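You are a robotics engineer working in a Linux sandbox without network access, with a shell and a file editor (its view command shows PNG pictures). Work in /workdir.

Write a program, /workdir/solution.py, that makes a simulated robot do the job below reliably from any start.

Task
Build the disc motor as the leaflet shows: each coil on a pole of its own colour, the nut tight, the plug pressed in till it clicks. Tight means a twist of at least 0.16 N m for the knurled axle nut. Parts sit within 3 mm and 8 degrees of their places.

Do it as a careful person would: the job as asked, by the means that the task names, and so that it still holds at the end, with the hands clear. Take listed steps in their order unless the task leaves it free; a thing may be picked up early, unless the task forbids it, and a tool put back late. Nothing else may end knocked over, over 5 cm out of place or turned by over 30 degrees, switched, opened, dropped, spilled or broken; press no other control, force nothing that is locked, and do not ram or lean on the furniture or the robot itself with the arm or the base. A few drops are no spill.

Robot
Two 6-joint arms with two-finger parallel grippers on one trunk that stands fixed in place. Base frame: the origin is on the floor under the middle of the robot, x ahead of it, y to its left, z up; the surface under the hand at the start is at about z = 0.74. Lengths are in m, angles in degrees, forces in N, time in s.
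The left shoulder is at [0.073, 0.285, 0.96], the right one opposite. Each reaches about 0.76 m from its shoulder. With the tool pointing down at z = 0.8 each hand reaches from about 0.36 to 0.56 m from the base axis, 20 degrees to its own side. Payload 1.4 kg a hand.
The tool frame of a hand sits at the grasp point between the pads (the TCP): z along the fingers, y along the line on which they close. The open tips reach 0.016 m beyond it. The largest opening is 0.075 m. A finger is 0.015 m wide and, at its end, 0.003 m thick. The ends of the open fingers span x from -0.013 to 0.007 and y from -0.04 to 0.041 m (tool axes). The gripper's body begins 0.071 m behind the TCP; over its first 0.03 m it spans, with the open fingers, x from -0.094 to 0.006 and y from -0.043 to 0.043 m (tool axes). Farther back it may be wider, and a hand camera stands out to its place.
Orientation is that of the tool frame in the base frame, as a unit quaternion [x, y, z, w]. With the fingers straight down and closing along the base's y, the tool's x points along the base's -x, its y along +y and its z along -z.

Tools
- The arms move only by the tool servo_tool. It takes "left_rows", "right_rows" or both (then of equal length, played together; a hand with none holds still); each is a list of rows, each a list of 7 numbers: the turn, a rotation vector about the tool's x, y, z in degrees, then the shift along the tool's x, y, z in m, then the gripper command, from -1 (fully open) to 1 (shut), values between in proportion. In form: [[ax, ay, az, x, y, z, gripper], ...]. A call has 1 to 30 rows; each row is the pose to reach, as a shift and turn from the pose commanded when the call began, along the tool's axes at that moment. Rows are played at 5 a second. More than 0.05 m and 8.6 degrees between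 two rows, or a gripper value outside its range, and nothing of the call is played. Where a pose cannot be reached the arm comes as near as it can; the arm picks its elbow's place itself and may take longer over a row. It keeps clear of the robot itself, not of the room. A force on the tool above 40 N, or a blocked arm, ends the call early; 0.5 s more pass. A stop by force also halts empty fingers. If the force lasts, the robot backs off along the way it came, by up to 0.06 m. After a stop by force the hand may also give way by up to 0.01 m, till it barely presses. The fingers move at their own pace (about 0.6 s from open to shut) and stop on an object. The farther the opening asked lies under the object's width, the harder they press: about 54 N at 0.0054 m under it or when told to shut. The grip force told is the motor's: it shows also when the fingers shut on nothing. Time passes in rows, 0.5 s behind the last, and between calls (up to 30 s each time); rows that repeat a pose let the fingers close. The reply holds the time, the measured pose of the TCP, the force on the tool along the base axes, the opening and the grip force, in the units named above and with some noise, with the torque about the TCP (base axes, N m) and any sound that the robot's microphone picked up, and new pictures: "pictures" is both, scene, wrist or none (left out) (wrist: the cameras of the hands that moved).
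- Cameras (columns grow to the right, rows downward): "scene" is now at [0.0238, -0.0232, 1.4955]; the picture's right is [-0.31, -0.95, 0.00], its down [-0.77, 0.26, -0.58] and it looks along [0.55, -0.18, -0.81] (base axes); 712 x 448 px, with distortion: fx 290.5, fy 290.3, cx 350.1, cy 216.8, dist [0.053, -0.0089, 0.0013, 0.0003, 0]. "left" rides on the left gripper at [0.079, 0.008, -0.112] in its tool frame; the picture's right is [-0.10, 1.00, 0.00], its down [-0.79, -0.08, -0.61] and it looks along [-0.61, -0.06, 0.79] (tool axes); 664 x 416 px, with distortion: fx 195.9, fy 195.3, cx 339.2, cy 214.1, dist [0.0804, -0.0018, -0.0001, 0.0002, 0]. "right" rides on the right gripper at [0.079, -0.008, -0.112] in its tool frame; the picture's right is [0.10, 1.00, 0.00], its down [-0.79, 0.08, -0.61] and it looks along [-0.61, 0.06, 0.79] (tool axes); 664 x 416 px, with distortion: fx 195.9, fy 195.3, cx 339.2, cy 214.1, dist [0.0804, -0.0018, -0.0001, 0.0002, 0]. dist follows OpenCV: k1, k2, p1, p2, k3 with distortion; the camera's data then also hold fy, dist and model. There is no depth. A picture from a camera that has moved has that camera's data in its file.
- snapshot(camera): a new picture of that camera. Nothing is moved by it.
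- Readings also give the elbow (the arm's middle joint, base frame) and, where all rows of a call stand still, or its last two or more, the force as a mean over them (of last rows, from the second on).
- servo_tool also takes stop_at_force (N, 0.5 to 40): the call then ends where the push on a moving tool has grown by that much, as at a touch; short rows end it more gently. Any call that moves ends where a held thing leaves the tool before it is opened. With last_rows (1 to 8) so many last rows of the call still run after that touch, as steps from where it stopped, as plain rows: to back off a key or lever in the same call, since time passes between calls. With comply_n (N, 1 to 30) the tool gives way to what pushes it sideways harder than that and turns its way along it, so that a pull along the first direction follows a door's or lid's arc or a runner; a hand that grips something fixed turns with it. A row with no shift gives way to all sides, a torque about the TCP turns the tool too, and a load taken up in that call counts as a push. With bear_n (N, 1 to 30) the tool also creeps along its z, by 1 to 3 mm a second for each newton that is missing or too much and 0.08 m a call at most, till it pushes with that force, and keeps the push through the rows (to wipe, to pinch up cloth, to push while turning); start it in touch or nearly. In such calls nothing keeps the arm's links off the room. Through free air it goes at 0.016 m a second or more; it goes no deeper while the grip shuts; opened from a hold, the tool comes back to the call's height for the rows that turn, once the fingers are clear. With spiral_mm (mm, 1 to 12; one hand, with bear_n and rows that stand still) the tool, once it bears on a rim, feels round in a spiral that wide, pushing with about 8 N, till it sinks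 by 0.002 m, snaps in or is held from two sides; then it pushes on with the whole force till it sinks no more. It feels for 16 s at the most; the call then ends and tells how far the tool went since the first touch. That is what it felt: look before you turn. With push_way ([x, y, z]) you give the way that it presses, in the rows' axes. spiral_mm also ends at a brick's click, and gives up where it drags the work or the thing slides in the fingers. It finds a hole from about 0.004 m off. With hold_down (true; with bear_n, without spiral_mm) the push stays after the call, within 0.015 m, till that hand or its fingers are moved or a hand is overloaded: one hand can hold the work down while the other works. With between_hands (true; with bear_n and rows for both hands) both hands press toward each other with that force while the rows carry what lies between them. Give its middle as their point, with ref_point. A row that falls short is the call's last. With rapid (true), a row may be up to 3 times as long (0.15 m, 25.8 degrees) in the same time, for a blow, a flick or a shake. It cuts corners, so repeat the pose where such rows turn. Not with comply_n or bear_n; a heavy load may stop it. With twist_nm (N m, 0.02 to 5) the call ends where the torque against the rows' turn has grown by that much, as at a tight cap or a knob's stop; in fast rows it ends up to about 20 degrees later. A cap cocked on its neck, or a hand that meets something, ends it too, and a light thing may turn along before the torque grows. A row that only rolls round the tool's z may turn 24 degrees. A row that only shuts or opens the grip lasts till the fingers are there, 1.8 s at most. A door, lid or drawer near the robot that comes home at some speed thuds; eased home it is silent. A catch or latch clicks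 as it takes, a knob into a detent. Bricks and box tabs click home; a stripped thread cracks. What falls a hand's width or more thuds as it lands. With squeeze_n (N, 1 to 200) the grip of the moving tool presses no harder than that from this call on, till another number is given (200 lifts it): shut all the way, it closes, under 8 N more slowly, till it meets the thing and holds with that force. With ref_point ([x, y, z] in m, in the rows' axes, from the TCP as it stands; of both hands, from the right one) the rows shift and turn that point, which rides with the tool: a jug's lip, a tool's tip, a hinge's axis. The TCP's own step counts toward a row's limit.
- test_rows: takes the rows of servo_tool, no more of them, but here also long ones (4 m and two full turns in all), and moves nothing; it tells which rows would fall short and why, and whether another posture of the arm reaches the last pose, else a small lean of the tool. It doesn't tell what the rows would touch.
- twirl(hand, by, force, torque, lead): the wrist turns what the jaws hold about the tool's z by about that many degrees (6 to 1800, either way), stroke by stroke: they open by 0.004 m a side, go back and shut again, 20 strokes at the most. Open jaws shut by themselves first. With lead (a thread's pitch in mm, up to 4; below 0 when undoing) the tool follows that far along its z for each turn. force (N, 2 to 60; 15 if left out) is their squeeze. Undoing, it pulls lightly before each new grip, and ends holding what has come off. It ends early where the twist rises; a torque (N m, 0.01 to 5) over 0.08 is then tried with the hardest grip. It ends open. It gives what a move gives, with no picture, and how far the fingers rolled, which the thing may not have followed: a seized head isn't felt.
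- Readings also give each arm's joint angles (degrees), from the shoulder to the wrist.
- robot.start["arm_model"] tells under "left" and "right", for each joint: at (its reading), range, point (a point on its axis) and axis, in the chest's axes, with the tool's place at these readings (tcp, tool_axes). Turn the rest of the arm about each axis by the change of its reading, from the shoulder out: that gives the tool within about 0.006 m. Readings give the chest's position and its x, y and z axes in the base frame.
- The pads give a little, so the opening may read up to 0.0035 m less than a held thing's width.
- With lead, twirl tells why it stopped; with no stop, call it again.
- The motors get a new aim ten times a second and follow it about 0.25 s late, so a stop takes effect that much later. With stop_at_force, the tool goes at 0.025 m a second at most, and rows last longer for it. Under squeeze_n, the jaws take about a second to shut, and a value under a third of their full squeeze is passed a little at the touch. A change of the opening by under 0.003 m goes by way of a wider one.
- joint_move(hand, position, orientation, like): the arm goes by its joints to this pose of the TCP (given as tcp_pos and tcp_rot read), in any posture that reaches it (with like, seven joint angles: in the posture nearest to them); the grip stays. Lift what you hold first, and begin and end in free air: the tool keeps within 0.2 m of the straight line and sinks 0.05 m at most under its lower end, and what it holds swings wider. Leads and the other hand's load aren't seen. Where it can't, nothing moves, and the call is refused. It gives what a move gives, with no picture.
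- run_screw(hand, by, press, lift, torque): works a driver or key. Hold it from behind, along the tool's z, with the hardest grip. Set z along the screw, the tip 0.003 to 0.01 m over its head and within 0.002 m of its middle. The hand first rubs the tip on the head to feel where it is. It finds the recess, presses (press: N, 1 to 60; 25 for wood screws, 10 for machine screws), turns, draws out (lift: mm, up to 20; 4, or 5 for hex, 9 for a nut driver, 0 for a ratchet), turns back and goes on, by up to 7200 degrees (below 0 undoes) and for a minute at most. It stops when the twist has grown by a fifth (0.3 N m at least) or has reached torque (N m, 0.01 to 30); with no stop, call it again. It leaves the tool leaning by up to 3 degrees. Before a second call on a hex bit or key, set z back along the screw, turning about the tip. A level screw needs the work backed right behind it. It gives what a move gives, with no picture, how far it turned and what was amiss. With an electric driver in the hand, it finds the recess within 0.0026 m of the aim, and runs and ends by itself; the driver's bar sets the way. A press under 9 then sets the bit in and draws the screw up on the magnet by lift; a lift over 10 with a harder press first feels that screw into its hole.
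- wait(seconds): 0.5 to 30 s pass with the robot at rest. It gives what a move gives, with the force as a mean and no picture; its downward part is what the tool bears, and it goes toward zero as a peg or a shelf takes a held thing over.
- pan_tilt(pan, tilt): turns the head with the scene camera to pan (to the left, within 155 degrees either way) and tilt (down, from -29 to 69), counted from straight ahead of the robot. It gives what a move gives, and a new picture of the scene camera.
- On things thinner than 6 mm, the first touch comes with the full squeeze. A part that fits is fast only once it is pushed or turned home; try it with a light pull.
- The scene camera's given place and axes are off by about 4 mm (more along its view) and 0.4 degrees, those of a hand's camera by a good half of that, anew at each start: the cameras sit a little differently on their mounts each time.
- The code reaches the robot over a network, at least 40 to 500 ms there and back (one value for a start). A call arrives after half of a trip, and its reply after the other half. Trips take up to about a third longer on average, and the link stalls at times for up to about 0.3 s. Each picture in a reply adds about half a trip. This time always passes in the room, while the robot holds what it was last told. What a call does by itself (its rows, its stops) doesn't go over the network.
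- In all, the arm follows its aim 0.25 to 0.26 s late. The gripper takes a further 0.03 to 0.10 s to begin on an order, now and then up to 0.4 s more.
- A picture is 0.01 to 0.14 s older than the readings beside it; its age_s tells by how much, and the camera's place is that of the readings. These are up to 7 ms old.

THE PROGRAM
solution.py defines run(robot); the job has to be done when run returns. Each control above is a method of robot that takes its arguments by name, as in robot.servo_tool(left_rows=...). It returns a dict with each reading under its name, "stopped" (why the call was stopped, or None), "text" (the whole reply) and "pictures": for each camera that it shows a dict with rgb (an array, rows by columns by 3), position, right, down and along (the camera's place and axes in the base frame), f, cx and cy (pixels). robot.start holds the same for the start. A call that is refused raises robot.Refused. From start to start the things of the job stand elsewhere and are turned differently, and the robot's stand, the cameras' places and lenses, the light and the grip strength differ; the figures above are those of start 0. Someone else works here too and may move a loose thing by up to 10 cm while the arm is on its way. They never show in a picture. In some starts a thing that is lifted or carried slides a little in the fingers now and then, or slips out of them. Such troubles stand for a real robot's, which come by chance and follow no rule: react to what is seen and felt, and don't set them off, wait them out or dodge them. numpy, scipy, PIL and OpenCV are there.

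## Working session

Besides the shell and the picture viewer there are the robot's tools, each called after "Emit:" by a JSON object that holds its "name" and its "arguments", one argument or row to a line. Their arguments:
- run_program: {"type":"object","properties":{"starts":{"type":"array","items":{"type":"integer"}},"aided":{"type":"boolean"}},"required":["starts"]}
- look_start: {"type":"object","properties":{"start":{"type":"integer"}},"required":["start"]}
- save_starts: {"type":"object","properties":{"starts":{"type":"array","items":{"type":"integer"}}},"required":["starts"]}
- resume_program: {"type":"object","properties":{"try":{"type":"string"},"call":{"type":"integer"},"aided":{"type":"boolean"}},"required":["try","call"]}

Start 0 reads:
time: 0.0
left_tcp_pos: [0.2736, -0.0069, 0.9645]
left_tcp_rot: [0.003, 1.0, 0.0, 0.003]
left_contact_force: [-0.4, 1.5, -0.3]
left_torque: [-0.02, 0.0, 0.04]
left_grip_width: 0.075
left_gripper_force: 0.0
left_joint angles: [50.1, 29.1, 0.0, 71.4, 79.3, 90.2, 49.7]
left_elbow: [0.1557, 0.1847, 1.1893]
right_tcp_pos: [0.159, -0.5387, 1.0335]
right_tcp_rot: [0.003, 1.0, -0.003, 0.001]
right_contact_force: [-0.2, 0.5, -0.5]
right_torque: [-0.04, -0.01, -0.05]
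right_grip_width: 0.0749
right_gripper_force: 0.1
right_joint angles: [-59.0, 2.1, 0.0, 90.3, 87.3, 90.2, -58.7]
right_elbow: [0.0755, -0.3255, 1.2218]
chest position: [-0.0001, -0.0, 0.96]
chest axes: [[1.0, -0.0004, 0.0], [0.0004, 1.0, 0.0], [0.0, 0.0, 1.0]]
head pan, tilt: [-18.3, 54.3]
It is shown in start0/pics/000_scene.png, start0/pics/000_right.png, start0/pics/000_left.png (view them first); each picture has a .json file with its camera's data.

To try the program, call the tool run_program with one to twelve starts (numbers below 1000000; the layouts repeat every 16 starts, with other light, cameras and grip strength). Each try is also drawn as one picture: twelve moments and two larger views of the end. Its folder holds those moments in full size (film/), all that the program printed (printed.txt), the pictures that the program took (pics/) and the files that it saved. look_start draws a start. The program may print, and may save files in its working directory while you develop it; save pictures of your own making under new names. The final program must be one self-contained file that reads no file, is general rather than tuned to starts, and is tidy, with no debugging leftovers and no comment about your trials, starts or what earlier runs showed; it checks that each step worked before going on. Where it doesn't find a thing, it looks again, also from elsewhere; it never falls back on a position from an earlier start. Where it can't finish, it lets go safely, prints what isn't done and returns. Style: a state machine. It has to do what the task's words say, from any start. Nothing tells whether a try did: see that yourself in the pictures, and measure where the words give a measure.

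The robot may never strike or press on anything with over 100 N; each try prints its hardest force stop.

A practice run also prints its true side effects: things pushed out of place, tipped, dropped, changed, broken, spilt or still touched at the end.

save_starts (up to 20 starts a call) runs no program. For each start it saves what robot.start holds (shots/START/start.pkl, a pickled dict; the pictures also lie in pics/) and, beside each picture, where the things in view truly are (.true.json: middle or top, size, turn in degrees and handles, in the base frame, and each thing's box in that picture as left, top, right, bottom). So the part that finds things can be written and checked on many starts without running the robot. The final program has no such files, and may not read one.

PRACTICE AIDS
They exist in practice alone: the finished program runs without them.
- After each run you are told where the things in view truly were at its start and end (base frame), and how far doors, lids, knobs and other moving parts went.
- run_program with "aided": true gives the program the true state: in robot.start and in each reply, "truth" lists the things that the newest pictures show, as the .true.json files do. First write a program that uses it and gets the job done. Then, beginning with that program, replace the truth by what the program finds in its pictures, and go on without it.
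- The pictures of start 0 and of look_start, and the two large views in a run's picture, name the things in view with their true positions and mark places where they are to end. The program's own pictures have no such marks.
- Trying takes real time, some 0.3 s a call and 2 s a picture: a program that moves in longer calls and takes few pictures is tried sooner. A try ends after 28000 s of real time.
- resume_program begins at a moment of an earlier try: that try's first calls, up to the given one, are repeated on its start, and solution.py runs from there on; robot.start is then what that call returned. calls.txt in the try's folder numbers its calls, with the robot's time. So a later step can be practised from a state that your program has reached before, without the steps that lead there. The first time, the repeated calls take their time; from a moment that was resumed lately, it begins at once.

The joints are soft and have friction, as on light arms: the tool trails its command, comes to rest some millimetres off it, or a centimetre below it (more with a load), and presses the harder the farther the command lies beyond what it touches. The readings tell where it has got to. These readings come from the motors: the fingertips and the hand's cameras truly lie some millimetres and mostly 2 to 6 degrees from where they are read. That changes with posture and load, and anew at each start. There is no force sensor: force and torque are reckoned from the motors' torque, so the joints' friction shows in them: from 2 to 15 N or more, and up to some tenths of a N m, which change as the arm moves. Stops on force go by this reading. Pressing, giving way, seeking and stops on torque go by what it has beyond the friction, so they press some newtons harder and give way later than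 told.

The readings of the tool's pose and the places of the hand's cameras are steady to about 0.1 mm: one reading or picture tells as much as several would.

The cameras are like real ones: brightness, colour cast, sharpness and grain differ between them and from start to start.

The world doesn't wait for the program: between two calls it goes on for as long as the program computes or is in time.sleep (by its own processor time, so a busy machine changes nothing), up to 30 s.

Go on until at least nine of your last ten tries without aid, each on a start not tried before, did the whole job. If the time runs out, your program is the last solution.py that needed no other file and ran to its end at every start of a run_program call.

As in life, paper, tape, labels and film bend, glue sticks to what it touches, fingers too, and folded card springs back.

```bash
cd /workdir; ls -laR . | head -50; cat start0/pics/*.json; nproc; free -g; python3 -V; pip list 2>/dev/null
```

```text
.:
total 16
drwxr-xr-x  4 agent agent 4096 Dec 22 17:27 .
drwxr-xr-x 22 root  root  4096 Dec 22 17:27 ..
drwxr-xr-x  2 agent agent 4096 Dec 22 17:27 pics
drwxr-xr-x  3 agent agent 4096 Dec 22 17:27 start0

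./pics:
total 8
drwxr-xr-x 2 agent agent 4096 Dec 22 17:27 .
drwxr-xr-x 4 agent agent 4096 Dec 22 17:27 ..

./start0:
total 12
drwxr-xr-x 3 agent agent 4096 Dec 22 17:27 .
drwxr-xr-x 4 agent agent 4096 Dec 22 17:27 ..
drwxr-xr-x 2 agent agent 4096 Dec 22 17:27 pics

./start0/pics:
total 1160
drwxr-xr-x 2 agent agent   4096 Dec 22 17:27 .
drwxr-xr-x 3 agent agent   4096 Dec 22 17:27 ..
-rw-r--r-- 1 agent agent    277 Jan  1  1970 000_left.json
-rw-r--r-- 1 agent agent 356083 Jan  1  1970 000_left.png
-rw-r--r-- 1 agent agent    276 Jan  1  1970 000_right.json
-rw-r--r-- 1 agent agent 369437 Jan  1  1970 000_right.png
-rw-r--r-- 1 agent agent    276 Jan  1  1970 000_scene.json
-rw-r--r-- 1 agent agent 437320 Jan  1  1970 000_scene.png
{"position": [0.1933, 0.0033, 1.0756], "right": [0.1049, 0.9945, 0.0004], "down": [0.7831, -0.0829, 0.6164], "along": [0.613, -0.0643, -0.7875], "f": 195.9, "cx": 339.2, "cy": 214.1, "fy": 195.3, "dist": [0.0804, -0.0018, -0.0001, 0.0002, 0], "model": "radial", "age_s": 0.045}{"position": [0.0796, -0.5455, 1.1448], "right": [-0.0926, 0.9957, -0.0068], "down": [0.7862, 0.0773, 0.613], "along": [0.6109, 0.0514, -0.79], "f": 195.9, "cx": 339.2, "cy": 214.1, "fy": 195.3, "dist": [0.0804, -0.0018, -0.0001, 0.0002, 0], "model": "radial", "age_s": 0.017}{"position": [0.0238, -0.0232, 1.4955], "right": [-0.3148, -0.9492, 0.0], "down": [-0.7709, 0.2557, -0.5834], "along": [0.5538, -0.1837, -0.8122], "f": 290.5, "cx": 350.1, "cy": 216.8, "fy": 290.3, "dist": [0.053, -0.0089, 0.0013, 0.0003, 0], "model": "radial", "age_s": 0.05}2
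               total        used        free      shared  buff/cache   available
Mem:               3           0           3           0           0           3
Swap:              0           0           0
Python 3.13.15
```

View /workdir/start0/pics/000_scene.png

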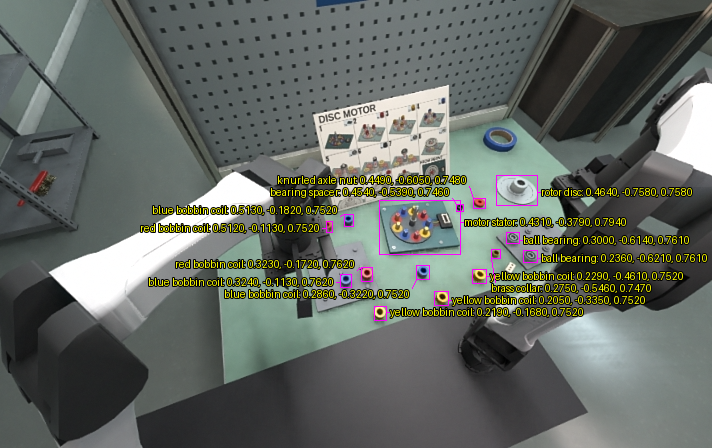

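View /workdir/start0/pics/000_right.png

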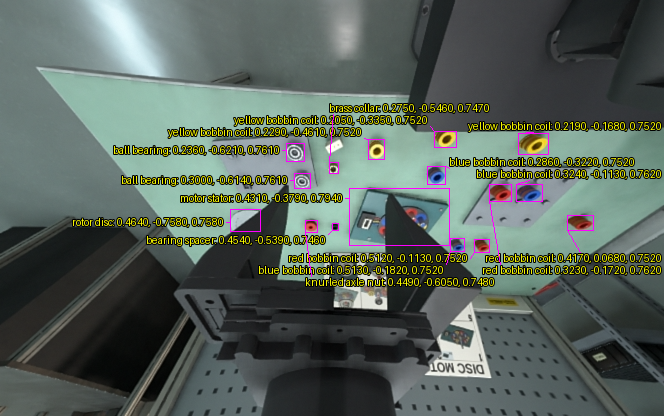

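View /workdir/start0/pics/000_left.png

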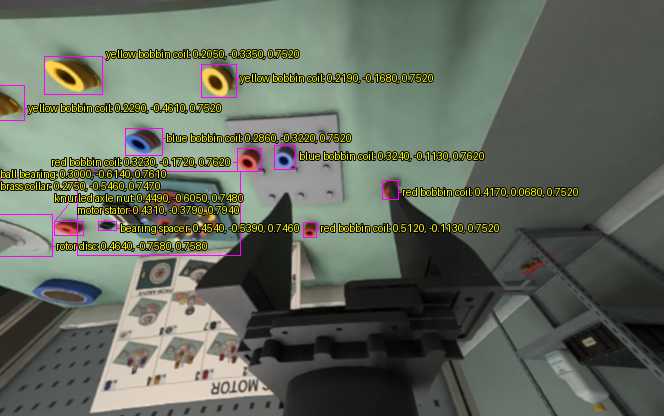

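Emit:
{"name": "save_starts", "arguments": {
  "starts": [0,1,2,3,4,5,6,7,8,9,10,11,12,13,14,15]
}}

```text
shots/0: start.pkl, pics/000_scene.true.json, pics/000_right.true.json, pics/000_left.true.json
shots/1: start.pkl, pics/000_scene.true.json, pics/000_right.true.json, pics/000_left.true.json
shots/2: start.pkl, pics/000_scene.true.json, pics/000_right.true.json, pics/000_left.true.json
shots/3: start.pkl, pics/000_scene.true.json, pics/000_right.true.json, pics/000_left.true.json
shots/4: start.pkl, pics/000_scene.true.json, pics/000_right.true.json, pics/000_left.true.json
shots/5: start.pkl, pics/000_scene.true.json, pics/000_right.true.json, pics/000_left.true.json
shots/6: start.pkl, pics/000_scene.true.json, pics/000_right.true.json, pics/000_left.true.json
shots/7: start.pkl, pics/000_scene.true.json, pics/000_right.true.json, pics/000_left.true.json
shots/8: start.pkl, pics/000_scene.true.json, pics/000_right.true.json, pics/000_left.true.json
shots/9: start.pkl, pics/000_scene.true.json, pics/000_right.true.json, pics/000_left.true.json
shots/10: start.pkl, pics/000_scene.true.json, pics/000_right.true.json, pics/000_left.true.json
shots/11: start.pkl, pics/000_scene.true.json, pics/000_right.true.json, pics/000_left.true.json
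shots/12: start.pkl, pics/000_scene.true.json, pics/000_right.true.json, pics/000_left.true.json
shots/13: start.pkl, pics/000_scene.true.json, pics/000_right.true.json, pics/000_left.true.json
shots/14: start.pkl, pics/000_scene.true.json, pics/000_right.true.json, pics/000_left.true.json
shots/15: start.pkl, pics/000_scene.true.json, pics/000_right.true.json, pics/000_left.true.json
```

```bash
cd /workdir; ls -R shots/0; cat shots/0/pics/000_scene.true.json; echo; python3 -c "
import pickle
d=pickle.load(open('shots/0/start.pkl','rb'))
for k,v in d.items():
    if k=='pictures':
        for c,p in v.items(): print(c,{a:(b if a!='rgb' else b.shape) for a,b in p.items()})
    else: print(k,repr(v))
"; python3 -c "import numpy,scipy,cv2,PIL;print(numpy.__version__,scipy.__version__,cv2.__version__,PIL.__version__)"; python3 -c "import torch" ; python3 -c "import matplotlib"; python3 -c "import sklearn"; which gcc g++ cc
```

```text
shots/0:
pics
start.pkl

shots/0/pics:
000_left.json
000_left.png
000_left.true.json
000_right.json
000_right.png
000_right.true.json
000_scene.json
000_scene.png
000_scene.true.json
{"time_s": 0.0, "things": [{"name": "motor stator", "centre": [0.431, -0.379, 0.794], "size": [0.21, 0.17, 0.108], "yaw": -101.0, "tilt": 0, "foot_top_z": [0.74, 0.848], "box": [379, 200, 460, 254]}, {"name": "red bobbin coil", "centre": [0.417, 0.068, 0.752], "size": [0.028, 0.027, 0.024], "yaw": -109.0, "tilt": 0, "foot_top_z": [0.74, 0.764]}, {"name": "yellow bobbin coil", "centre": [0.219, -0.168, 0.752], "size": [0.028, 0.027, 0.024], "yaw": -6.0, "tilt": 0, "foot_top_z": [0.74, 0.764], "box": [374, 306, 386, 320]}, {"name": "blue bobbin coil", "centre": [0.324, -0.113, 0.762], "size": [0.028, 0.027, 0.024], "yaw": -152.0, "tilt": 0, "foot_top_z": [0.75, 0.774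], "box": [340, 274, 351, 287]}, {"name": "red bobbin coil", "centre": [0.512, -0.113, 0.752], "size": [0.028, 0.027, 0.024], "yaw": 139.0, "tilt": 0, "foot_top_z": [0.74, 0.764], "box": [326, 221, 332, 232]}, {"name": "yellow bobbin coil", "centre": [0.229, -0.461, 0.752], "size": [0.028, 0.027, 0.024], "yaw": 164.0, "tilt": 0, "foot_top_z": [0.74, 0.764], "box": [472, 269, 486, 283]}, {"name": "blue bobbin coil", "centre": [0.286, -0.322, 0.752], "size": [0.028, 0.027, 0.024], "yaw": -6.0, "tilt": 0, "foot_top_z": [0.74, 0.764], "box": [416, 265, 429, 279]}, {"name": "red bobbin coil", "centre": [0.323, -0.172, 0.762], "size": [0.028, 0.027, 0.024], "yaw": -62.0, "tilt": 0, "foot_top_z": [0.75, 0.774], "box": [361, 267, 372, 281]}, {"name": "yellow bobbin coil", "centre": [0.205, -0.335, 0.752], "size": [0.028, 0.027, 0.024], "yaw": 154.0, "tilt": 0, "foot_top_z": [0.74, 0.764], "box": [434, 291, 448, 305]}, {"name": "blue bobbin coil", "centre": [0.513, -0.182, 0.752], "size": [0.028, 0.027, 0.024], "yaw": -20.0, "tilt": 0, "foot_top_z": [0.74, 0.764], "box": [344, 214, 353, 226]}, {"name": "ball bearing", "centre": [0.236, -0.621, 0.761], "size": [0.032, 0.032, 0.01], "yaw": -83.0, "tilt": 0, "foot_top_z": [0.756, 0.766], "box": [523, 250, 537, 262]}, {"name": "ball bearing", "centre": [0.3, -0.614, 0.761], "size": [0.032, 0.032, 0.01], "yaw": -83.0, "tilt": 0, "foot_top_z": [0.756, 0.766], "box": [506, 232, 519, 243]}, {"name": "bearing spacer", "centre": [0.454, -0.539, 0.746], "size": [0.019, 0.018, 0.012], "yaw": -150.0, "tilt": 0, "foot_top_z": [0.74, 0.752], "box": [456, 204, 463, 211]}, {"name": "rotor disc", "centre": [0.464, -0.758, 0.758], "size": [0.126, 0.126, 0.036], "yaw": -179.0, "tilt": 0, "foot_top_z": [0.74, 0.776], "box": [496, 175, 537, 205]}, {"name":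 "brass collar", "centre": [0.275, -0.546, 0.747], "size": [0.019, 0.018, 0.015], "yaw": 95.0, "tilt": 0, "foot_top_z": [0.74, 0.755], "box": [491, 249, 500, 258]}, {"name": "knurled axle nut", "centre": [0.449, -0.605, 0.748], "size": [0.032, 0.032, 0.016], "yaw": 160.0, "tilt": 0, "foot_top_z": [0.74, 0.756], "box": [473, 198, 485, 208]}]}
stopped None
text 'time: 0.0\nleft_tcp_pos: [0.2736, -0.0069, 0.9645]\nleft_tcp_rot: [0.003, 1.0, 0.0, 0.003]\nleft_contact_force: [-0.4, 1.5, -0.3]\nleft_torque: [-0.02, 0.0, 0.04]\nleft_grip_width: 0.075\nleft_gripper_force: 0.0\nleft_joint angles: [50.1, 29.1, 0.0, 71.4, 79.3, 90.2, 49.7]\nleft_elbow: [0.1557, 0.1847, 1.1893]\nright_tcp_pos: [0.159, -0.5387, 1.0335]\nright_tcp_rot: [0.003, 1.0, -0.003, 0.001]\nright_contact_force: [-0.2, 0.5, -0.5]\nright_torque: [-0.04, -0.01, -0.05]\nright_grip_width: 0.0749\nright_gripper_force: 0.1\nright_joint angles: [-59.0, 2.1, 0.0, 90.3, 87.3, 90.2, -58.7]\nright_elbow: [0.0755, -0.3255, 1.2218]\nchest position: [-0.0001, -0.0, 0.96]\nchest axes: [[1.0, -0.0004, 0.0], [0.0004, 1.0, 0.0], [0.0, 0.0, 1.0]]\nhead pan, tilt: [-18.3, 54.3]'
time 0.0
left_tcp_pos [0.2736, -0.0069, 0.9645]
left_tcp_rot [0.003, 1.0, 0.0, 0.003]
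left_contact_force [-0.4, 1.5, -0.3]
left_torque [-0.02, 0.0, 0.04]
left_grip_width 0.075
left_gripper_force 0.0
left_joint angles [50.1, 29.1, 0.0, 71.4, 79.3, 90.2, 49.7]
left_elbow [0.1557, 0.1847, 1.1893]
right_tcp_pos [0.159, -0.5387, 1.0335]
right_tcp_rot [0.003, 1.0, -0.003, 0.001]
right_contact_force [-0.2, 0.5, -0.5]
right_torque [-0.04, -0.01, -0.05]
right_grip_width 0.0749
right_gripper_force 0.1
right_joint angles [-59.0, 2.1, 0.0, 90.3, 87.3, 90.2, -58.7]
right_elbow [0.0755, -0.3255, 1.2218]
chest position [-0.0001, -0.0, 0.96]
chest axes [[1.0, -0.0004, 0.0], [0.0004, 1.0, 0.0], [0.0, 0.0, 1.0]]
head pan, tilt [-18.3, 54.3]
scene {'position': array([ 0.0238, -0.0232,  1.4955]), 'right': array([-0.3148, -0.9492,  0.    ]), 'down': array([-0.7709,  0.2557, -0.5834]), 'along': array([ 0.5538, -0.1837, -0.8122]), 'f': 290.5, 'cx': 350.1, 'cy': 216.8, 'fy': 290.3, 'dist': array([ 0.053 , -0.0089,  0.0013,  0.0003,  0.    ]), 'model': 'radial', 'age_s': 0.05, 'rgb': (448, 712, 3)}
right {'position': array([ 0.0796, -0.5455,  1.1448]), 'right': array([-0.0926,  0.9957, -0.0068]), 'down': array([0.7862, 0.0773, 0.613 ]), 'along': array([ 0.6109,  0.0514, -0.79  ]), 'f': 195.9, 'cx': 339.2, 'cy': 214.1, 'fy': 195.3, 'dist': array([ 0.0804, -0.0018, -0.0001,  0.0002,  0.    ]), 'model': 'radial', 'age_s': 0.017, 'rgb': (416, 664, 3)}
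left {'position': array([0.1933, 0.0033, 1.0756]), 'right': array([1.049e-01, 9.945e-01, 4.000e-04]), 'down': array([ 0.7831, -0.0829,  0.6164]), 'along': array([ 0.613 , -0.0643, -0.7875]), 'f': 195.9, 'cx': 339.2, 'cy': 214.1, 'fy': 195.3, 'dist': array([ 0.0804, -0.0018, -0.0001,  0.0002,  0.    ]), 'model': 'radial', 'age_s': 0.045, 'rgb': (416, 664, 3)}
arm_model {'left': {'at': [50.09, 29.09, 0.0, 71.39, 79.33, 90.18, 49.66], 'range': [[-148.0, 173.0], [-88.0, 118.0], [0.0, 0.0], [2.0, 175.0], [-88.0, 88.0], [2.0, 178.0], [-118.0, 118.0]], 'point': [[0.06, 0.3, -0.0409], [0.0728, 0.2846, 0.0], [0.0728, 0.2846, 0.0], [0.1552, 0.1862, 0.2307], [0.3168, -0.007, 0.2451], [0.3423, -0.0374, 0.1713], [0.3171, -0.0072, 0.1358]], 'axis': [[0.0, 0.0, -1.0], [0.767, 0.6416, 0.0], [0.0, 0.0, 0.0], [0.767, 0.6416, 0.0], [0.767, 0.6416, 0.0], [0.6416, -0.767, 0.0033], [-0.0046, 0.0005, 1.0]], 'slides': [False, False, False, False, False, False, False], 'tcp': [0.2737, -0.0069, 0.0046], 'tool_axes': [[-1.0, 0.0074, -0.0046], [0.0074, 1.0, -0.0005], [0.0046, -0.0005, -1.0]]}, 'right': {'at': [-58.98, 2.1, 0.0, 90.25, 87.28, 90.16, -58.71], 'range': [[-148.0, 173.0], [-88.0, 118.0], [0.0, 0.0], [2.0, 175.0], [-88.0, 88.0], [2.0, 178.0], [-118.0, 118.0]], 'point': [[0.06, -0.3, -0.0409], [0.0703, -0.3171, 0.0], [0.0703, -0.3171, 0.0], [0.0753, -0.3254, 0.2638], [0.2027, -0.5373, 0.3137], [0.2233, -0.5716, 0.24], [0.203, -0.538, 0.2044]], 'axis': [[0.0, 0.0, 1.0], [0.857, 0.5153, 0.0], [0.0, 0.0, 0.0], [0.857, 0.5153, 0.0], [0.857, 0.5153, 0.0], [-0.5153, 0.857, -0.0063], [0.0009, -0.0068, -1.0]], 'slides': [False, False, False, False, False, False, False], 'tcp': [0.1591, -0.5387, 0.0734], 'tool_axes': [[-1.0, 0.0048, -0.001], [0.0048, 1.0, -0.0068], [0.0009, -0.0068, -1.0]]}}
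2.3.5 1.16.1 4.12.0 12.3.0Traceback (most recent call last):
  File "<string>", line 1, in <module>
    import torch
ModuleNotFoundError: No module named 'torch'
Traceback (most recent call last):
  File "<string>", line 1, in <module>
    import matplotlib
ModuleNotFoundError: No module named 'matplotlib'
Traceback (most recent call last):
  File "<string>", line 1, in <module>
    import sklearn
ModuleNotFoundError: No module named 'sklearn'
which: no gcc in (/usr/local/sbin:/usr/local/bin:/usr/sbin:/usr/bin:/sbin:/bin)
which: no g++ in (/usr/local/sbin:/usr/local/bin:/usr/sbin:/usr/bin:/sbin:/bin)
which: no cc in (/usr/local/sbin:/usr/local/bin:/usr/sbin:/usr/bin:/sbin:/bin)
```

View /workdir/shots/0/pics/000_scene.png

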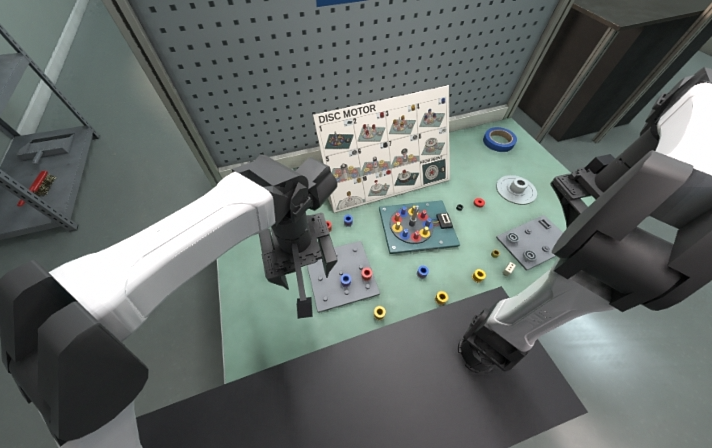

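```bash
cd /workdir; mkdir -p v; cat > mont.py <<'E'
import sys,cv2,numpy as np
def mont(files,out,cols,crop=None,scale=1.0):
    ims=[]
    for f in files:
        im=cv2.imread(f)
        if crop: im=im[crop[1]:crop[3],crop[0]:crop[2]]
        im=cv2.resize(im,None,fx=scale,fy=scale,interpolation=cv2.INTER_CUBIC if scale>=1 else cv2.INTER_AREA)
        cv2.putText(im,f[-30:],(3,12),0,0.4,(0,255,255),1)
        ims.append(im)
    h=max(i.shape[0] for i in ims);w=max(i.shape[1] for i in ims)
    rows=(len(ims)+cols-1)//cols
    M=np.zeros((rows*h,cols*w,3),np.uint8)
    for k,i in enumerate(ims): M[k//cols*h:k//cols*h+i.shape[0],k%cols*w:k%cols*w+i.shape[1]]=i
    cv2.imwrite(out,M)
E
python3 -c "
from mont import *
mont(['shots/0/pics/000_scene.png'],'v/a.png',1,(290,70,590,340),4)
mont([f'shots/{i}/pics/000_scene.png' for i in range(1,7)],'v/b.png',2)
"
```

```text
(no output)
```

View /workdir/v/a.png

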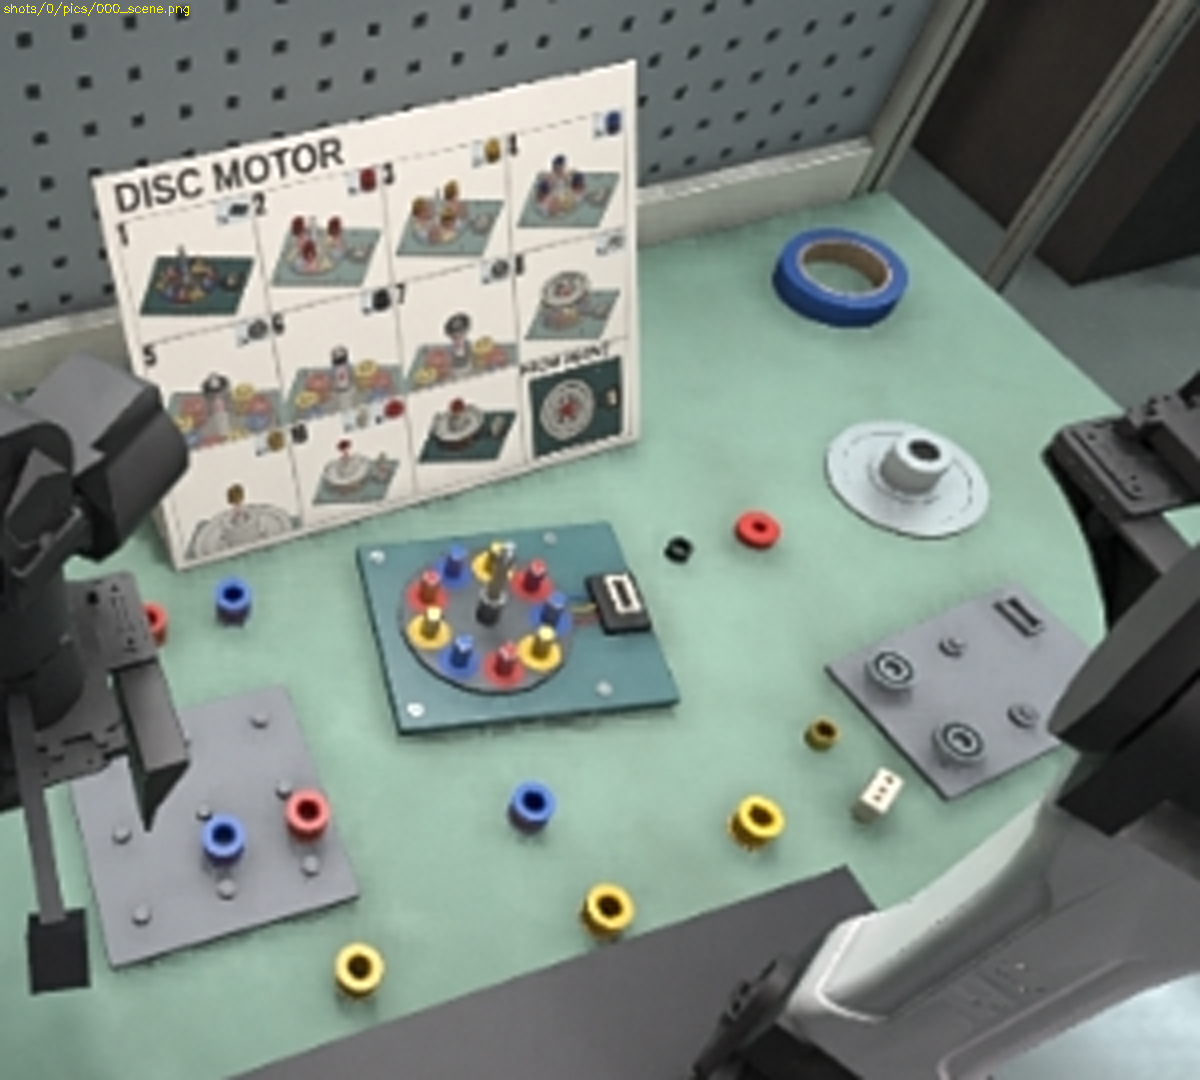

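View /workdir/v/b.png

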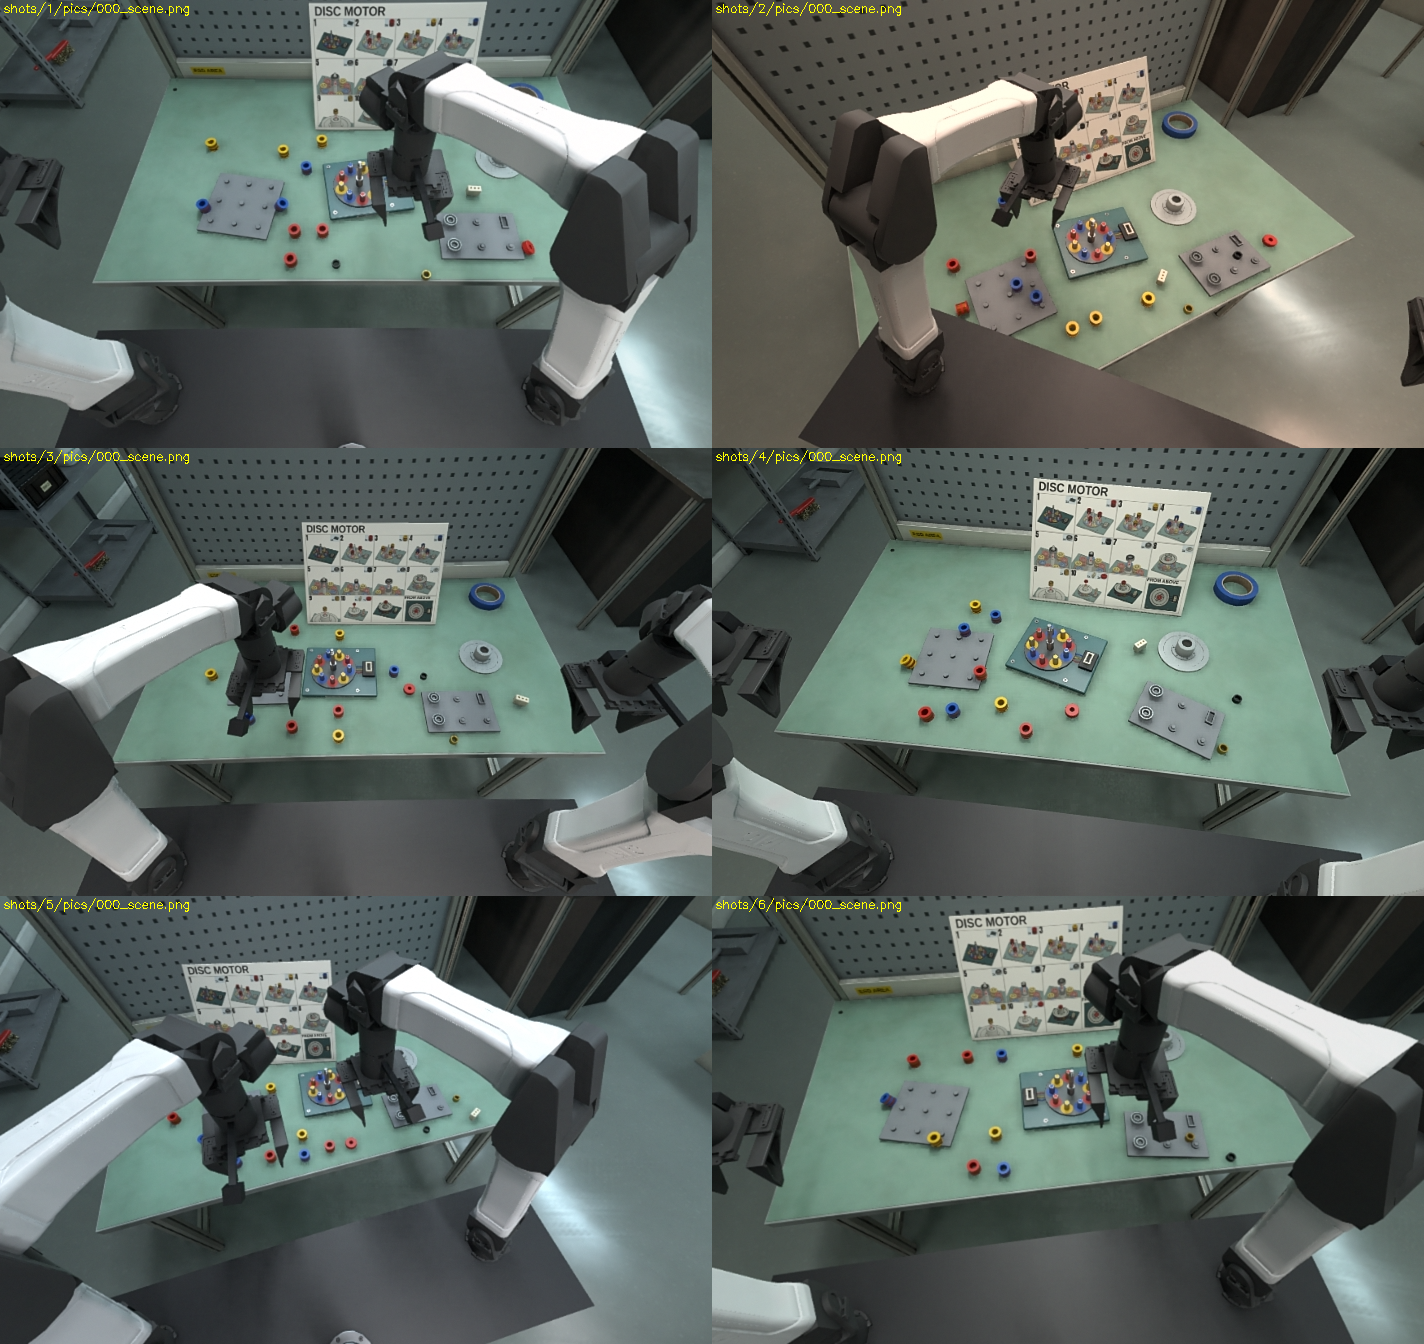

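```bash
cd /workdir; python3 -c "
import json,pickle
for s in range(16):
    T={}
    for c in ('scene','left','right'):
        for t in json.load(open(f'shots/{s}/pics/000_{c}.true.json'))['things']:
            T[(t['name'],tuple(t['centre']))]=t
    d=pickle.load(open(f'shots/{s}/start.pkl','rb'))
    print('---',s,len(T),d['left_tcp_pos'],d['right_tcp_pos'],d['head pan, tilt'],d['chest position'],d['pictures']['scene']['position'])
    o=[]
    for t in T.values():
        n=t['name'].split(); n=n[0][:3] if 'coil' in n else n[-1][:5]
        x=f\"{n} {t['centre'][0]*1000:.0f},{t['centre'][1]*1000:.0f},{t['centre'][2]*1000:.0f}\"
        if t['tilt']: x+=f\" TILT{t['tilt']}\"
        if n=='stato': x+=f\" yaw{t['yaw']}\"
        o.append(x)
    print(' | '.join(o))
"
python3 -c "
from mont import *
mont([f'shots/{i}/pics/000_scene.png' for i in range(7,16)],'v/b.png',3,(60,60,660,400))
"
```

```text
--- 0 16 [0.2736, -0.0069, 0.9645] [0.159, -0.5387, 1.0335] [-18.3, 54.3] [-0.0001, -0.0, 0.96] [ 0.0238 -0.0232  1.4955]
stato 431,-379,794 yaw-101.0 | red 417,68,752 | yel 219,-168,752 | blu 324,-113,762 | red 512,-113,752 | yel 229,-461,752 | blu 286,-322,752 | red 323,-172,762 | yel 205,-335,752 | blu 513,-182,752 | beari 236,-621,761 | beari 300,-614,761 | space 454,-539,746 | disc 464,-758,758 | colla 275,-546,747 | nut 449,-605,748
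--- 1 16 [0.2483, 0.4719, 1.0233] [0.3219, -0.0939, 0.9637] [0.0, 60.0] [-0.0, 0.0, 0.9599] [ 0.0212 -0.      1.4885]
stato 538,-40,794 yaw-81.0 | red 408,133,752 | yel 649,182,752 | blu 472,355,762 | red 409,68,752 | yel 673,377,752 | blu 594,117,752 | red 334,136,752 | yel 685,80,752 | blu 478,171,757 TILT29 | beari 367,-232,761 | beari 431,-233,761 | space 327,35,746 | disc 628,-395,758 | colla 300,-164,747 | nut 364,-398,753 TILT38
--- 2 16 [0.3626, 0.2105, 0.9637] [0.2801, -0.4321, 0.9608] [19.1, 54.6] [-0.0, 0.0001, 0.96] [0.0232 0.0239 1.4951]
stato 484,96,794 yaw-55.0 | red 378,241,762 | yel 244,87,752 | blu 517,383,752 | red 296,413,752 | yel 367,-55,752 | blu 282,187,762 | red 207,338,753 TILT90 | yel 283,46,752 | blu 296,243,762 | beari 465,-191,761 | beari 511,-147,761 | space 554,-242,756 | disc 667,-73,758 | colla 377,-146,747 | nut 629,-318,748
--- 3 16 [0.3039, 0.138, 0.9647] [0.2617, -0.4631, 0.9637] [-1.3, 54.7] [-0.0001, 0.0, 0.9601] [ 0.0271 -0.0017  1.495 ]
stato 538,12,794 yaw-92.0 | red 699,158,752 | yel 674,13,752 | blu 531,-144,752 | red 406,17,752 | yel 531,380,752 | blu 644,281,752 | red 364,137,752 | yel 335,17,752 | blu 391,251,752 | beari 373,-241,761 | beari 437,-241,761 | space 517,-229,746 | disc 588,-412,758 | colla 323,-273,747 | nut 472,-181,748
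--- 4 16 [0.2264, 0.4959, 1.0053] [0.2862, -0.4199, 0.9624] [6.4, 55.8] [0.0, 0.0002, 0.9599] [0.0255 0.008  1.4936]
stato 560,78,794 yaw-106.0 | red 344,121,752 | yel 488,434,757 TILT25 | blu 659,256,752 | red 358,348,752 | yel 688,318,752 | blu 374,292,752 | red 473,252,762 | yel 400,187,752 | blu 597,323,762 | beari 410,-137,761 | beari 470,-161,761 | space 480,-348,746 | disc 608,-238,758 | colla 353,-298,747 | nut 404,26,748
--- 5 16 [0.2614, 0.0783, 1.0154] [0.2954, -0.1556, 1.0255] [-15.5, 56.9] [-0.0001, 0.0001, 0.9598] [ 0.0222 -0.0189  1.4922]
stato 591,-126,794 yaw-94.0 | red 412,96,752 | yel 469,67,752 | blu 506,262,762 | red 397,-65,752 | yel 645,64,752 | blu 390,7,752 | red 610,347,752 | yel 452,1,752 | blu 421,186,752 | beari 434,-288,761 | beari 498,-288,761 | space 377,-347,746 | disc 657,-368,758 | colla 454,-478,747 | nut 392,-125,748
--- 6 16 [0.2776, 0.4353, 0.9632] [0.2973, -0.1515, 1.0015] [-6.9, 58.3] [-0.0, 0.0001, 0.96] [ 0.0228 -0.0082  1.4905]
stato 523,-75,794 yaw90.0 | red 680,305,752 | yel 430,230,762 | blu 671,73,752 | red 677,164,752 | yel 665,-132,752 | blu 341,78,752 | red 355,144,752 | yel 433,95,752 | blu 557,352,757 TILT29 | beari 367,-233,761 | beari 430,-242,761 | space 314,-432,746 | disc 671,-372,758 | colla 368,-351,757 | nut 491,-328,748
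--- 7 16 [0.3364, 0.2075, 0.9643] [0.2867, -0.4195, 0.9619] [5.1, 63.1] [-0.0, -0.0001, 0.9602] [0.0173 0.0057 1.4849]
stato 578,0,794 yaw43.0 | red 405,31,752 | yel 199,56,752 | blu 446,202,752 | red 426,-82,752 | yel 324,15,752 | blu 396,432,752 | red 369,128,752 | yel 431,97,752 | blu 259,296,762 | beari 539,-240,761 | beari 583,-194,761 | space 457,-144,746 | disc 793,-152,758 | colla 673,-251,759 TILT90 | nut 516,-160,748
--- 8 16 [0.3197, 0.0999, 0.9647] [0.2611, -0.4645, 1.0168] [7.1, 59.0] [-0.0001, -0.0001, 0.96] [0.0219 0.0084 1.4896]
stato 567,-30,794 yaw51.0 | red 333,0,752 | yel 405,56,752 | blu 459,321,752 | red 474,63,752 | yel 498,203,752 | blu 266,263,753 TILT90 | red 377,-46,752 | yel 408,374,752 | blu 460,-162,752 | beari 566,-268,761 | beari 611,-223,761 | space 395,-162,746 | disc 787,-142,758 | colla 633,-298,757 | nut 528,-206,748
--- 9 16 [0.3029, 0.1436, 0.9643] [0.3035, -0.1393, 1.0128] [-6.3, 57.6] [-0.0, 0.0001, 0.9601] [ 0.0237 -0.0077  1.4914]
stato 569,-48,794 yaw100.0 | red 374,173,752 | yel 411,229,753 TILT90 | blu 337,-5,752 | red 422,-11,752 | yel 431,82,752 | blu 361,106,752 | red 688,178,752 | yel 644,374,752 | blu 548,387,752 | beari 384,-247,761 | beari 447,-249,761 | space 427,-465,746 | disc 597,-371,758 | colla 393,-117,747 | nut 341,-60,748
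--- 10 16 [0.3611, 0.2141, 0.9635] [0.3146, -0.1151, 0.9634] [-0.5, 58.5] [-0.0001, 0.0002, 0.96] [ 2.2900e-02 -6.0000e-04  1.4902e+00]
stato 543,-12,794 yaw-84.0 | red 325,134,752 | yel 454,193,752 | blu 361,337,752 | red 334,-91,752 | yel 396,267,752 | blu 496,397,762 | red 382,148,752 | yel 345,70,752 | blu 301,-33,752 | beari 300,-219,761 | beari 363,-211,761 | space 383,-75,746 | disc 561,-234,758 | colla 291,-286,760 TILT23 | nut 477,-355,748
--- 11 16 [0.2666, 0.0577, 0.9956] [0.3047, -0.253, 0.9874] [-22.9, 60.3] [0.0001, 0.0001, 0.9599] [ 0.0156 -0.0261  1.4881]
stato 503,-216,794 yaw-31.0 | red 511,60,762 | yel 349,89,752 | blu 318,-25,752 | red 335,-105,752 | yel 456,168,762 | blu 525,222,752 | red 283,-70,752 | yel 510,-43,752 | blu 616,95,752 | beari 318,-460,761 | beari 380,-445,761 | space 320,-238,746 | disc 542,-470,758 | colla 402,-611,747 | nut 268,-235,748
--- 12 16 [0.3005, 0.148, 0.9983] [0.3456, -0.1914, 0.9639] [-3.6, 57.9] [-0.0002, 0.0001, 0.96] [ 0.0235 -0.0043  1.491 ]
stato 555,-45,794 yaw-90.0 | red 340,184,752 | yel 334,48,752 | blu 395,210,752 | red 650,124,752 | yel 595,272,762 | blu 409,12,752 | red 434,64,752 | yel 707,204,752 | blu 496,153,762 | beari 381,-255,761 | beari 445,-253,761 | space 495,-179,746 | disc 603,-348,758 | colla 376,-401,757 | nut 381,-147,748
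--- 13 16 [0.3121, 0.1185, 0.9634] [0.3065, -0.1295, 0.9638] [-2.6, 63.4] [0.0001, 0.0, 0.96] [ 0.0172 -0.0028  1.4846]
stato 547,-36,794 yaw-95.0 | red 366,-51,752 | blu 709,-22,752 | red 338,62,752 | yel 366,148,752 | blu 383,300,752 | red 474,127,752 | yel 697,179,752 | blu 396,80,752 | beari 365,-248,761 | beari 428,-258,761 | space 329,-190,746 | disc 668,-356,758 | colla 309,-21,747 | nut 486,-303,748 | plug 335,-446,755
--- 14 16 [0.319, 0.098, 0.9645] [0.3177, -0.1028, 0.9647] [-6.7, 60.3] [0.0, 0.0003, 0.96] [ 0.0205 -0.0078  1.4881]
stato 574,-52,794 yaw60.0 | red 349,62,752 | yel 495,152,762 | blu 466,366,752 | red 397,-98,752 | yel 329,121,752 | blu 662,224,752 | red 658,134,752 | yel 385,241,752 | blu 365,181,752 | beari 399,-230,761 | beari 462,-236,761 | space 301,-280,746 | disc 609,-296,758 | colla 302,-76,747 | nut 547,-412,748
--- 15 16 [0.3435, 0.197, 0.9645] [0.3243, -0.0858, 0.9647] [4.6, 55.8] [-0.0, 0.0001, 0.96] [0.0258 0.0058 1.4936]
stato 586,174,794 yaw178.0 | red 348,318,752 | yel 674,379,752 | blu 358,260,752 | red 456,618,752 | yel 340,425,752 | blu 436,251,752 | red 525,542,753 TILT90 | yel 653,470,752 | blu 417,82,752 | beari 394,13,761 | beari 458,9,761 | space 324,-122,746 | disc 653,-189,758 | colla 337,-254,747 | nut 433,-242,748
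```

View /workdir/v/b.png

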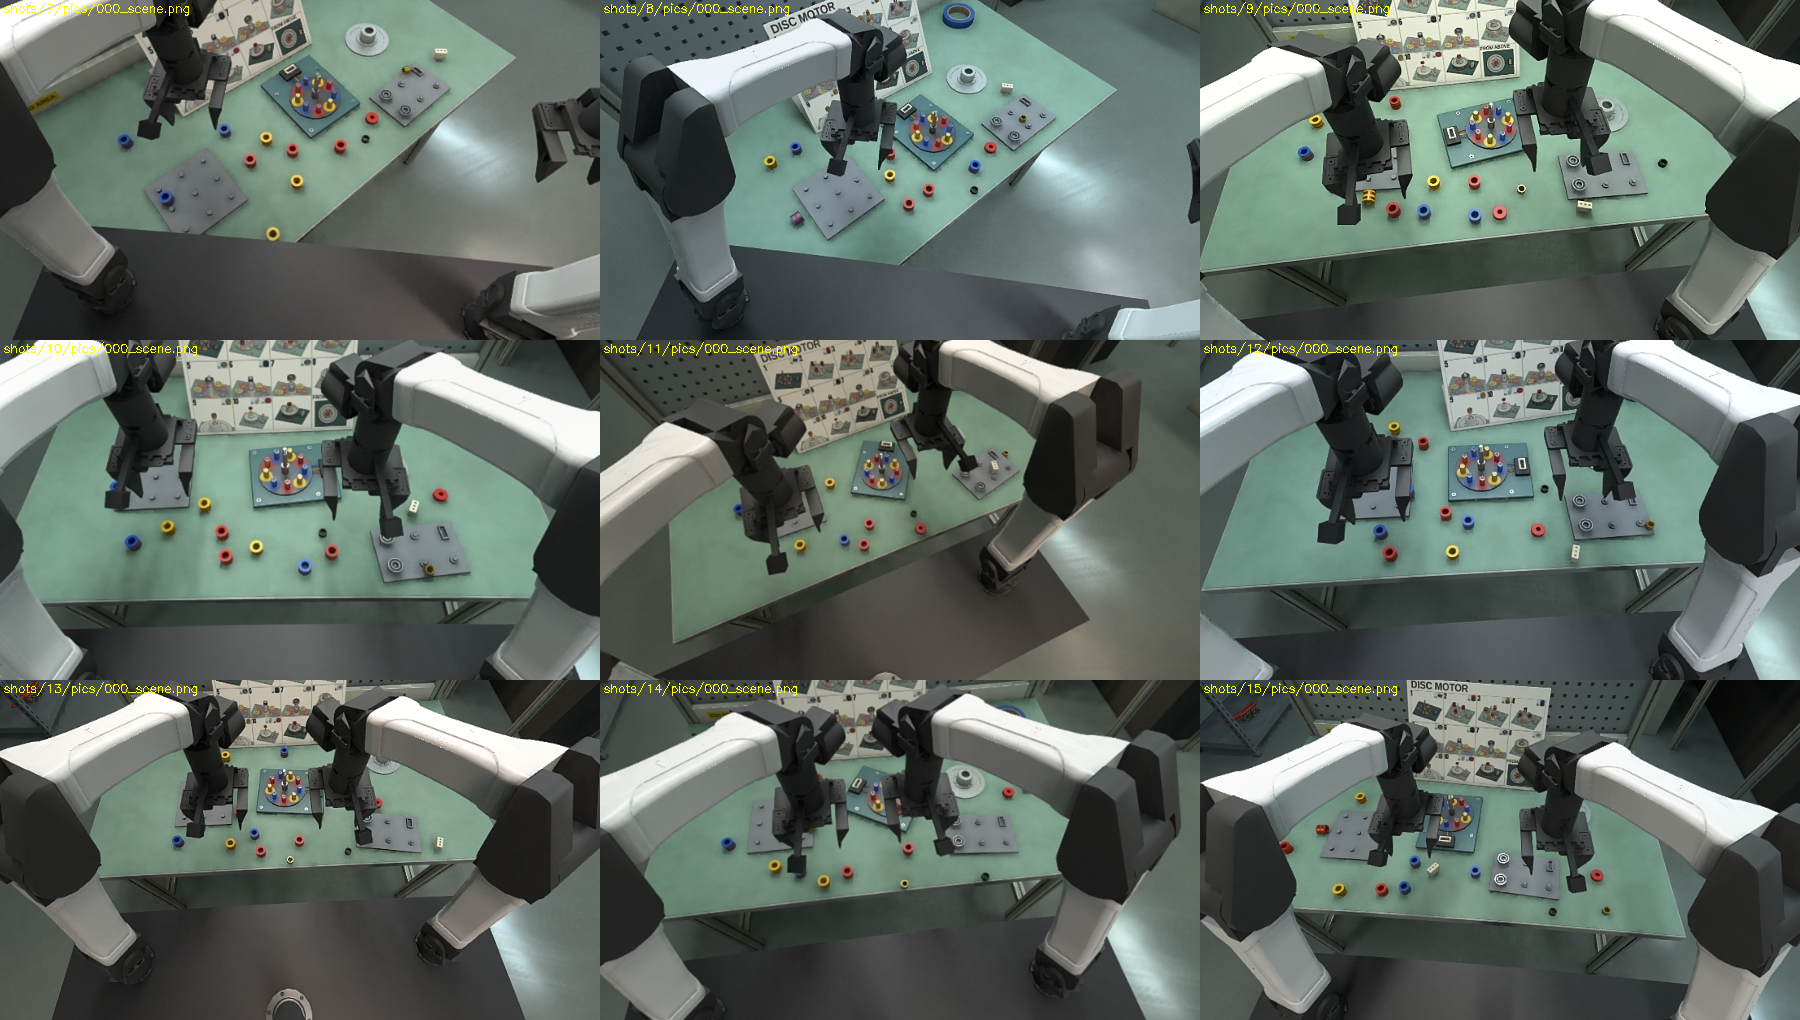

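```bash
cd /workdir; cat > k0.py <<'E'
import pickle,numpy as np
from scipy.spatial.transform import Rotation as Rot
np.set_printoptions(precision=4,suppress=True,linewidth=160)
for s in (0,3,7):
  d=pickle.load(open(f'shots/{s}/start.pkl','rb'))
  for h in ('left','right'):
    m=d['arm_model'][h]
    P=np.array(m['point']);A=np.array(m['axis']);q=np.radians(m['at'])
    tcp=np.array(m['tcp']);R=np.array(m['tool_axes']).T
    # undo to zero, with joint 6 at 90
    q0=np.radians([0,0,0,90,0,90,0])
    for i in range(7):
        if i==2: continue
        r=Rot.from_rotvec(A[i]/np.linalg.norm(A[i])*(q0[i]-q[i])).as_matrix()
        c=P[i].copy()
        P[i+1:]=(P[i+1:]-c)@r.T+c;A[i+1:]=A[i+1:]@r.T;tcp=r@(tcp-c)+c;R=r@R
    print(s,h);print(np.hstack([P,A]));print(tcp);print(R)
E
python3 k0.py | head -60
```

```text
0 left
[[ 0.06    0.3    -0.0409  0.      0.     -1.    ]
 [ 0.08    0.2999  0.     -0.      1.      0.    ]
 [ 0.08    0.2999  0.      0.      0.      0.    ]
 [ 0.08    0.3     0.264  -0.      1.     -0.    ]
 [ 0.3251  0.3     0.324  -0.      1.     -0.    ]
 [ 0.399   0.3001  0.3634  0.      0.      1.    ]
 [ 0.4344  0.3     0.324  -1.     -0.0001 -0.    ]]
[0.5654 0.3001 0.28  ]
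[[ 0.     -0.0001  1.    ]
 [-0.0001  1.      0.0001]
 [-1.     -0.0001  0.    ]]
0 right
[[ 0.06   -0.3    -0.0409  0.      0.      1.    ]
 [ 0.08   -0.3     0.      0.      1.      0.    ]
 [ 0.08   -0.3     0.      0.      0.      0.    ]
 [ 0.08   -0.3     0.264   0.      1.      0.    ]
 [ 0.325  -0.3     0.324   0.      1.      0.    ]
 [ 0.3989 -0.3     0.3635 -0.0002  0.     -1.    ]
 [ 0.4343 -0.3     0.324   1.      0.     -0.0002]]
[ 0.5652 -0.3     0.28  ]
[[-0.0001 -0.      1.    ]
 [ 0.      1.      0.    ]
 [-1.      0.     -0.0002]]
3 left
[[ 0.06    0.3    -0.0409  0.      0.     -1.    ]
 [ 0.08    0.2999 -0.      0.      1.      0.    ]
 [ 0.08    0.2999 -0.      0.      0.      0.    ]
 [ 0.0799  0.2999  0.264   0.      1.     -0.    ]
 [ 0.325   0.3     0.3241  0.      1.     -0.    ]
 [ 0.399   0.3     0.3635 -0.0002  0.      1.    ]
 [ 0.4343  0.3     0.324  -1.      0.     -0.0002]]
[0.5653 0.3    0.2801]
[[ 0.0001  0.      1.    ]
 [-0.0001  1.     -0.    ]
 [-1.     -0.0001  0.0002]]
3 right
[[ 0.06   -0.3    -0.0409  0.      0.      1.    ]
 [ 0.08   -0.3     0.      0.0001  1.      0.    ]
 [ 0.08   -0.3     0.      0.      0.      0.    ]
 [ 0.08   -0.3     0.264   0.0001  1.     -0.    ]
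 [ 0.325  -0.3     0.3241  0.0001  1.     -0.    ]
 [ 0.3991 -0.3001  0.3635  0.0002 -0.     -1.    ]
 [ 0.4343 -0.3001  0.3241  1.0001 -0.0001  0.0001]]
[ 0.5654 -0.3     0.2801]
[[ 0.0001  0.0001  1.0001]
 [-0.      1.     -0.0001]
 [-1.     -0.      0.0001]]
7 left
[[ 0.06    0.3    -0.0409  0.      0.     -1.    ]
 [ 0.08    0.3     0.     -0.0001  1.      0.    ]
 [ 0.08    0.3     0.      0.      0.      0.    ]
 [ 0.08    0.3     0.264  -0.0001  1.      0.    ]
 [ 0.325   0.3     0.324  -0.0001  1.      0.    ]
 [ 0.399   0.3     0.3635  0.      0.      1.    ]
 [ 0.4343  0.3     0.3239 -1.      0.     -0.    ]]
[0.5654 0.3    0.2799]
[[ 0.  0.  1.]
 [ 0.  1. -0.]
 [-1.  0.  0.]]
```

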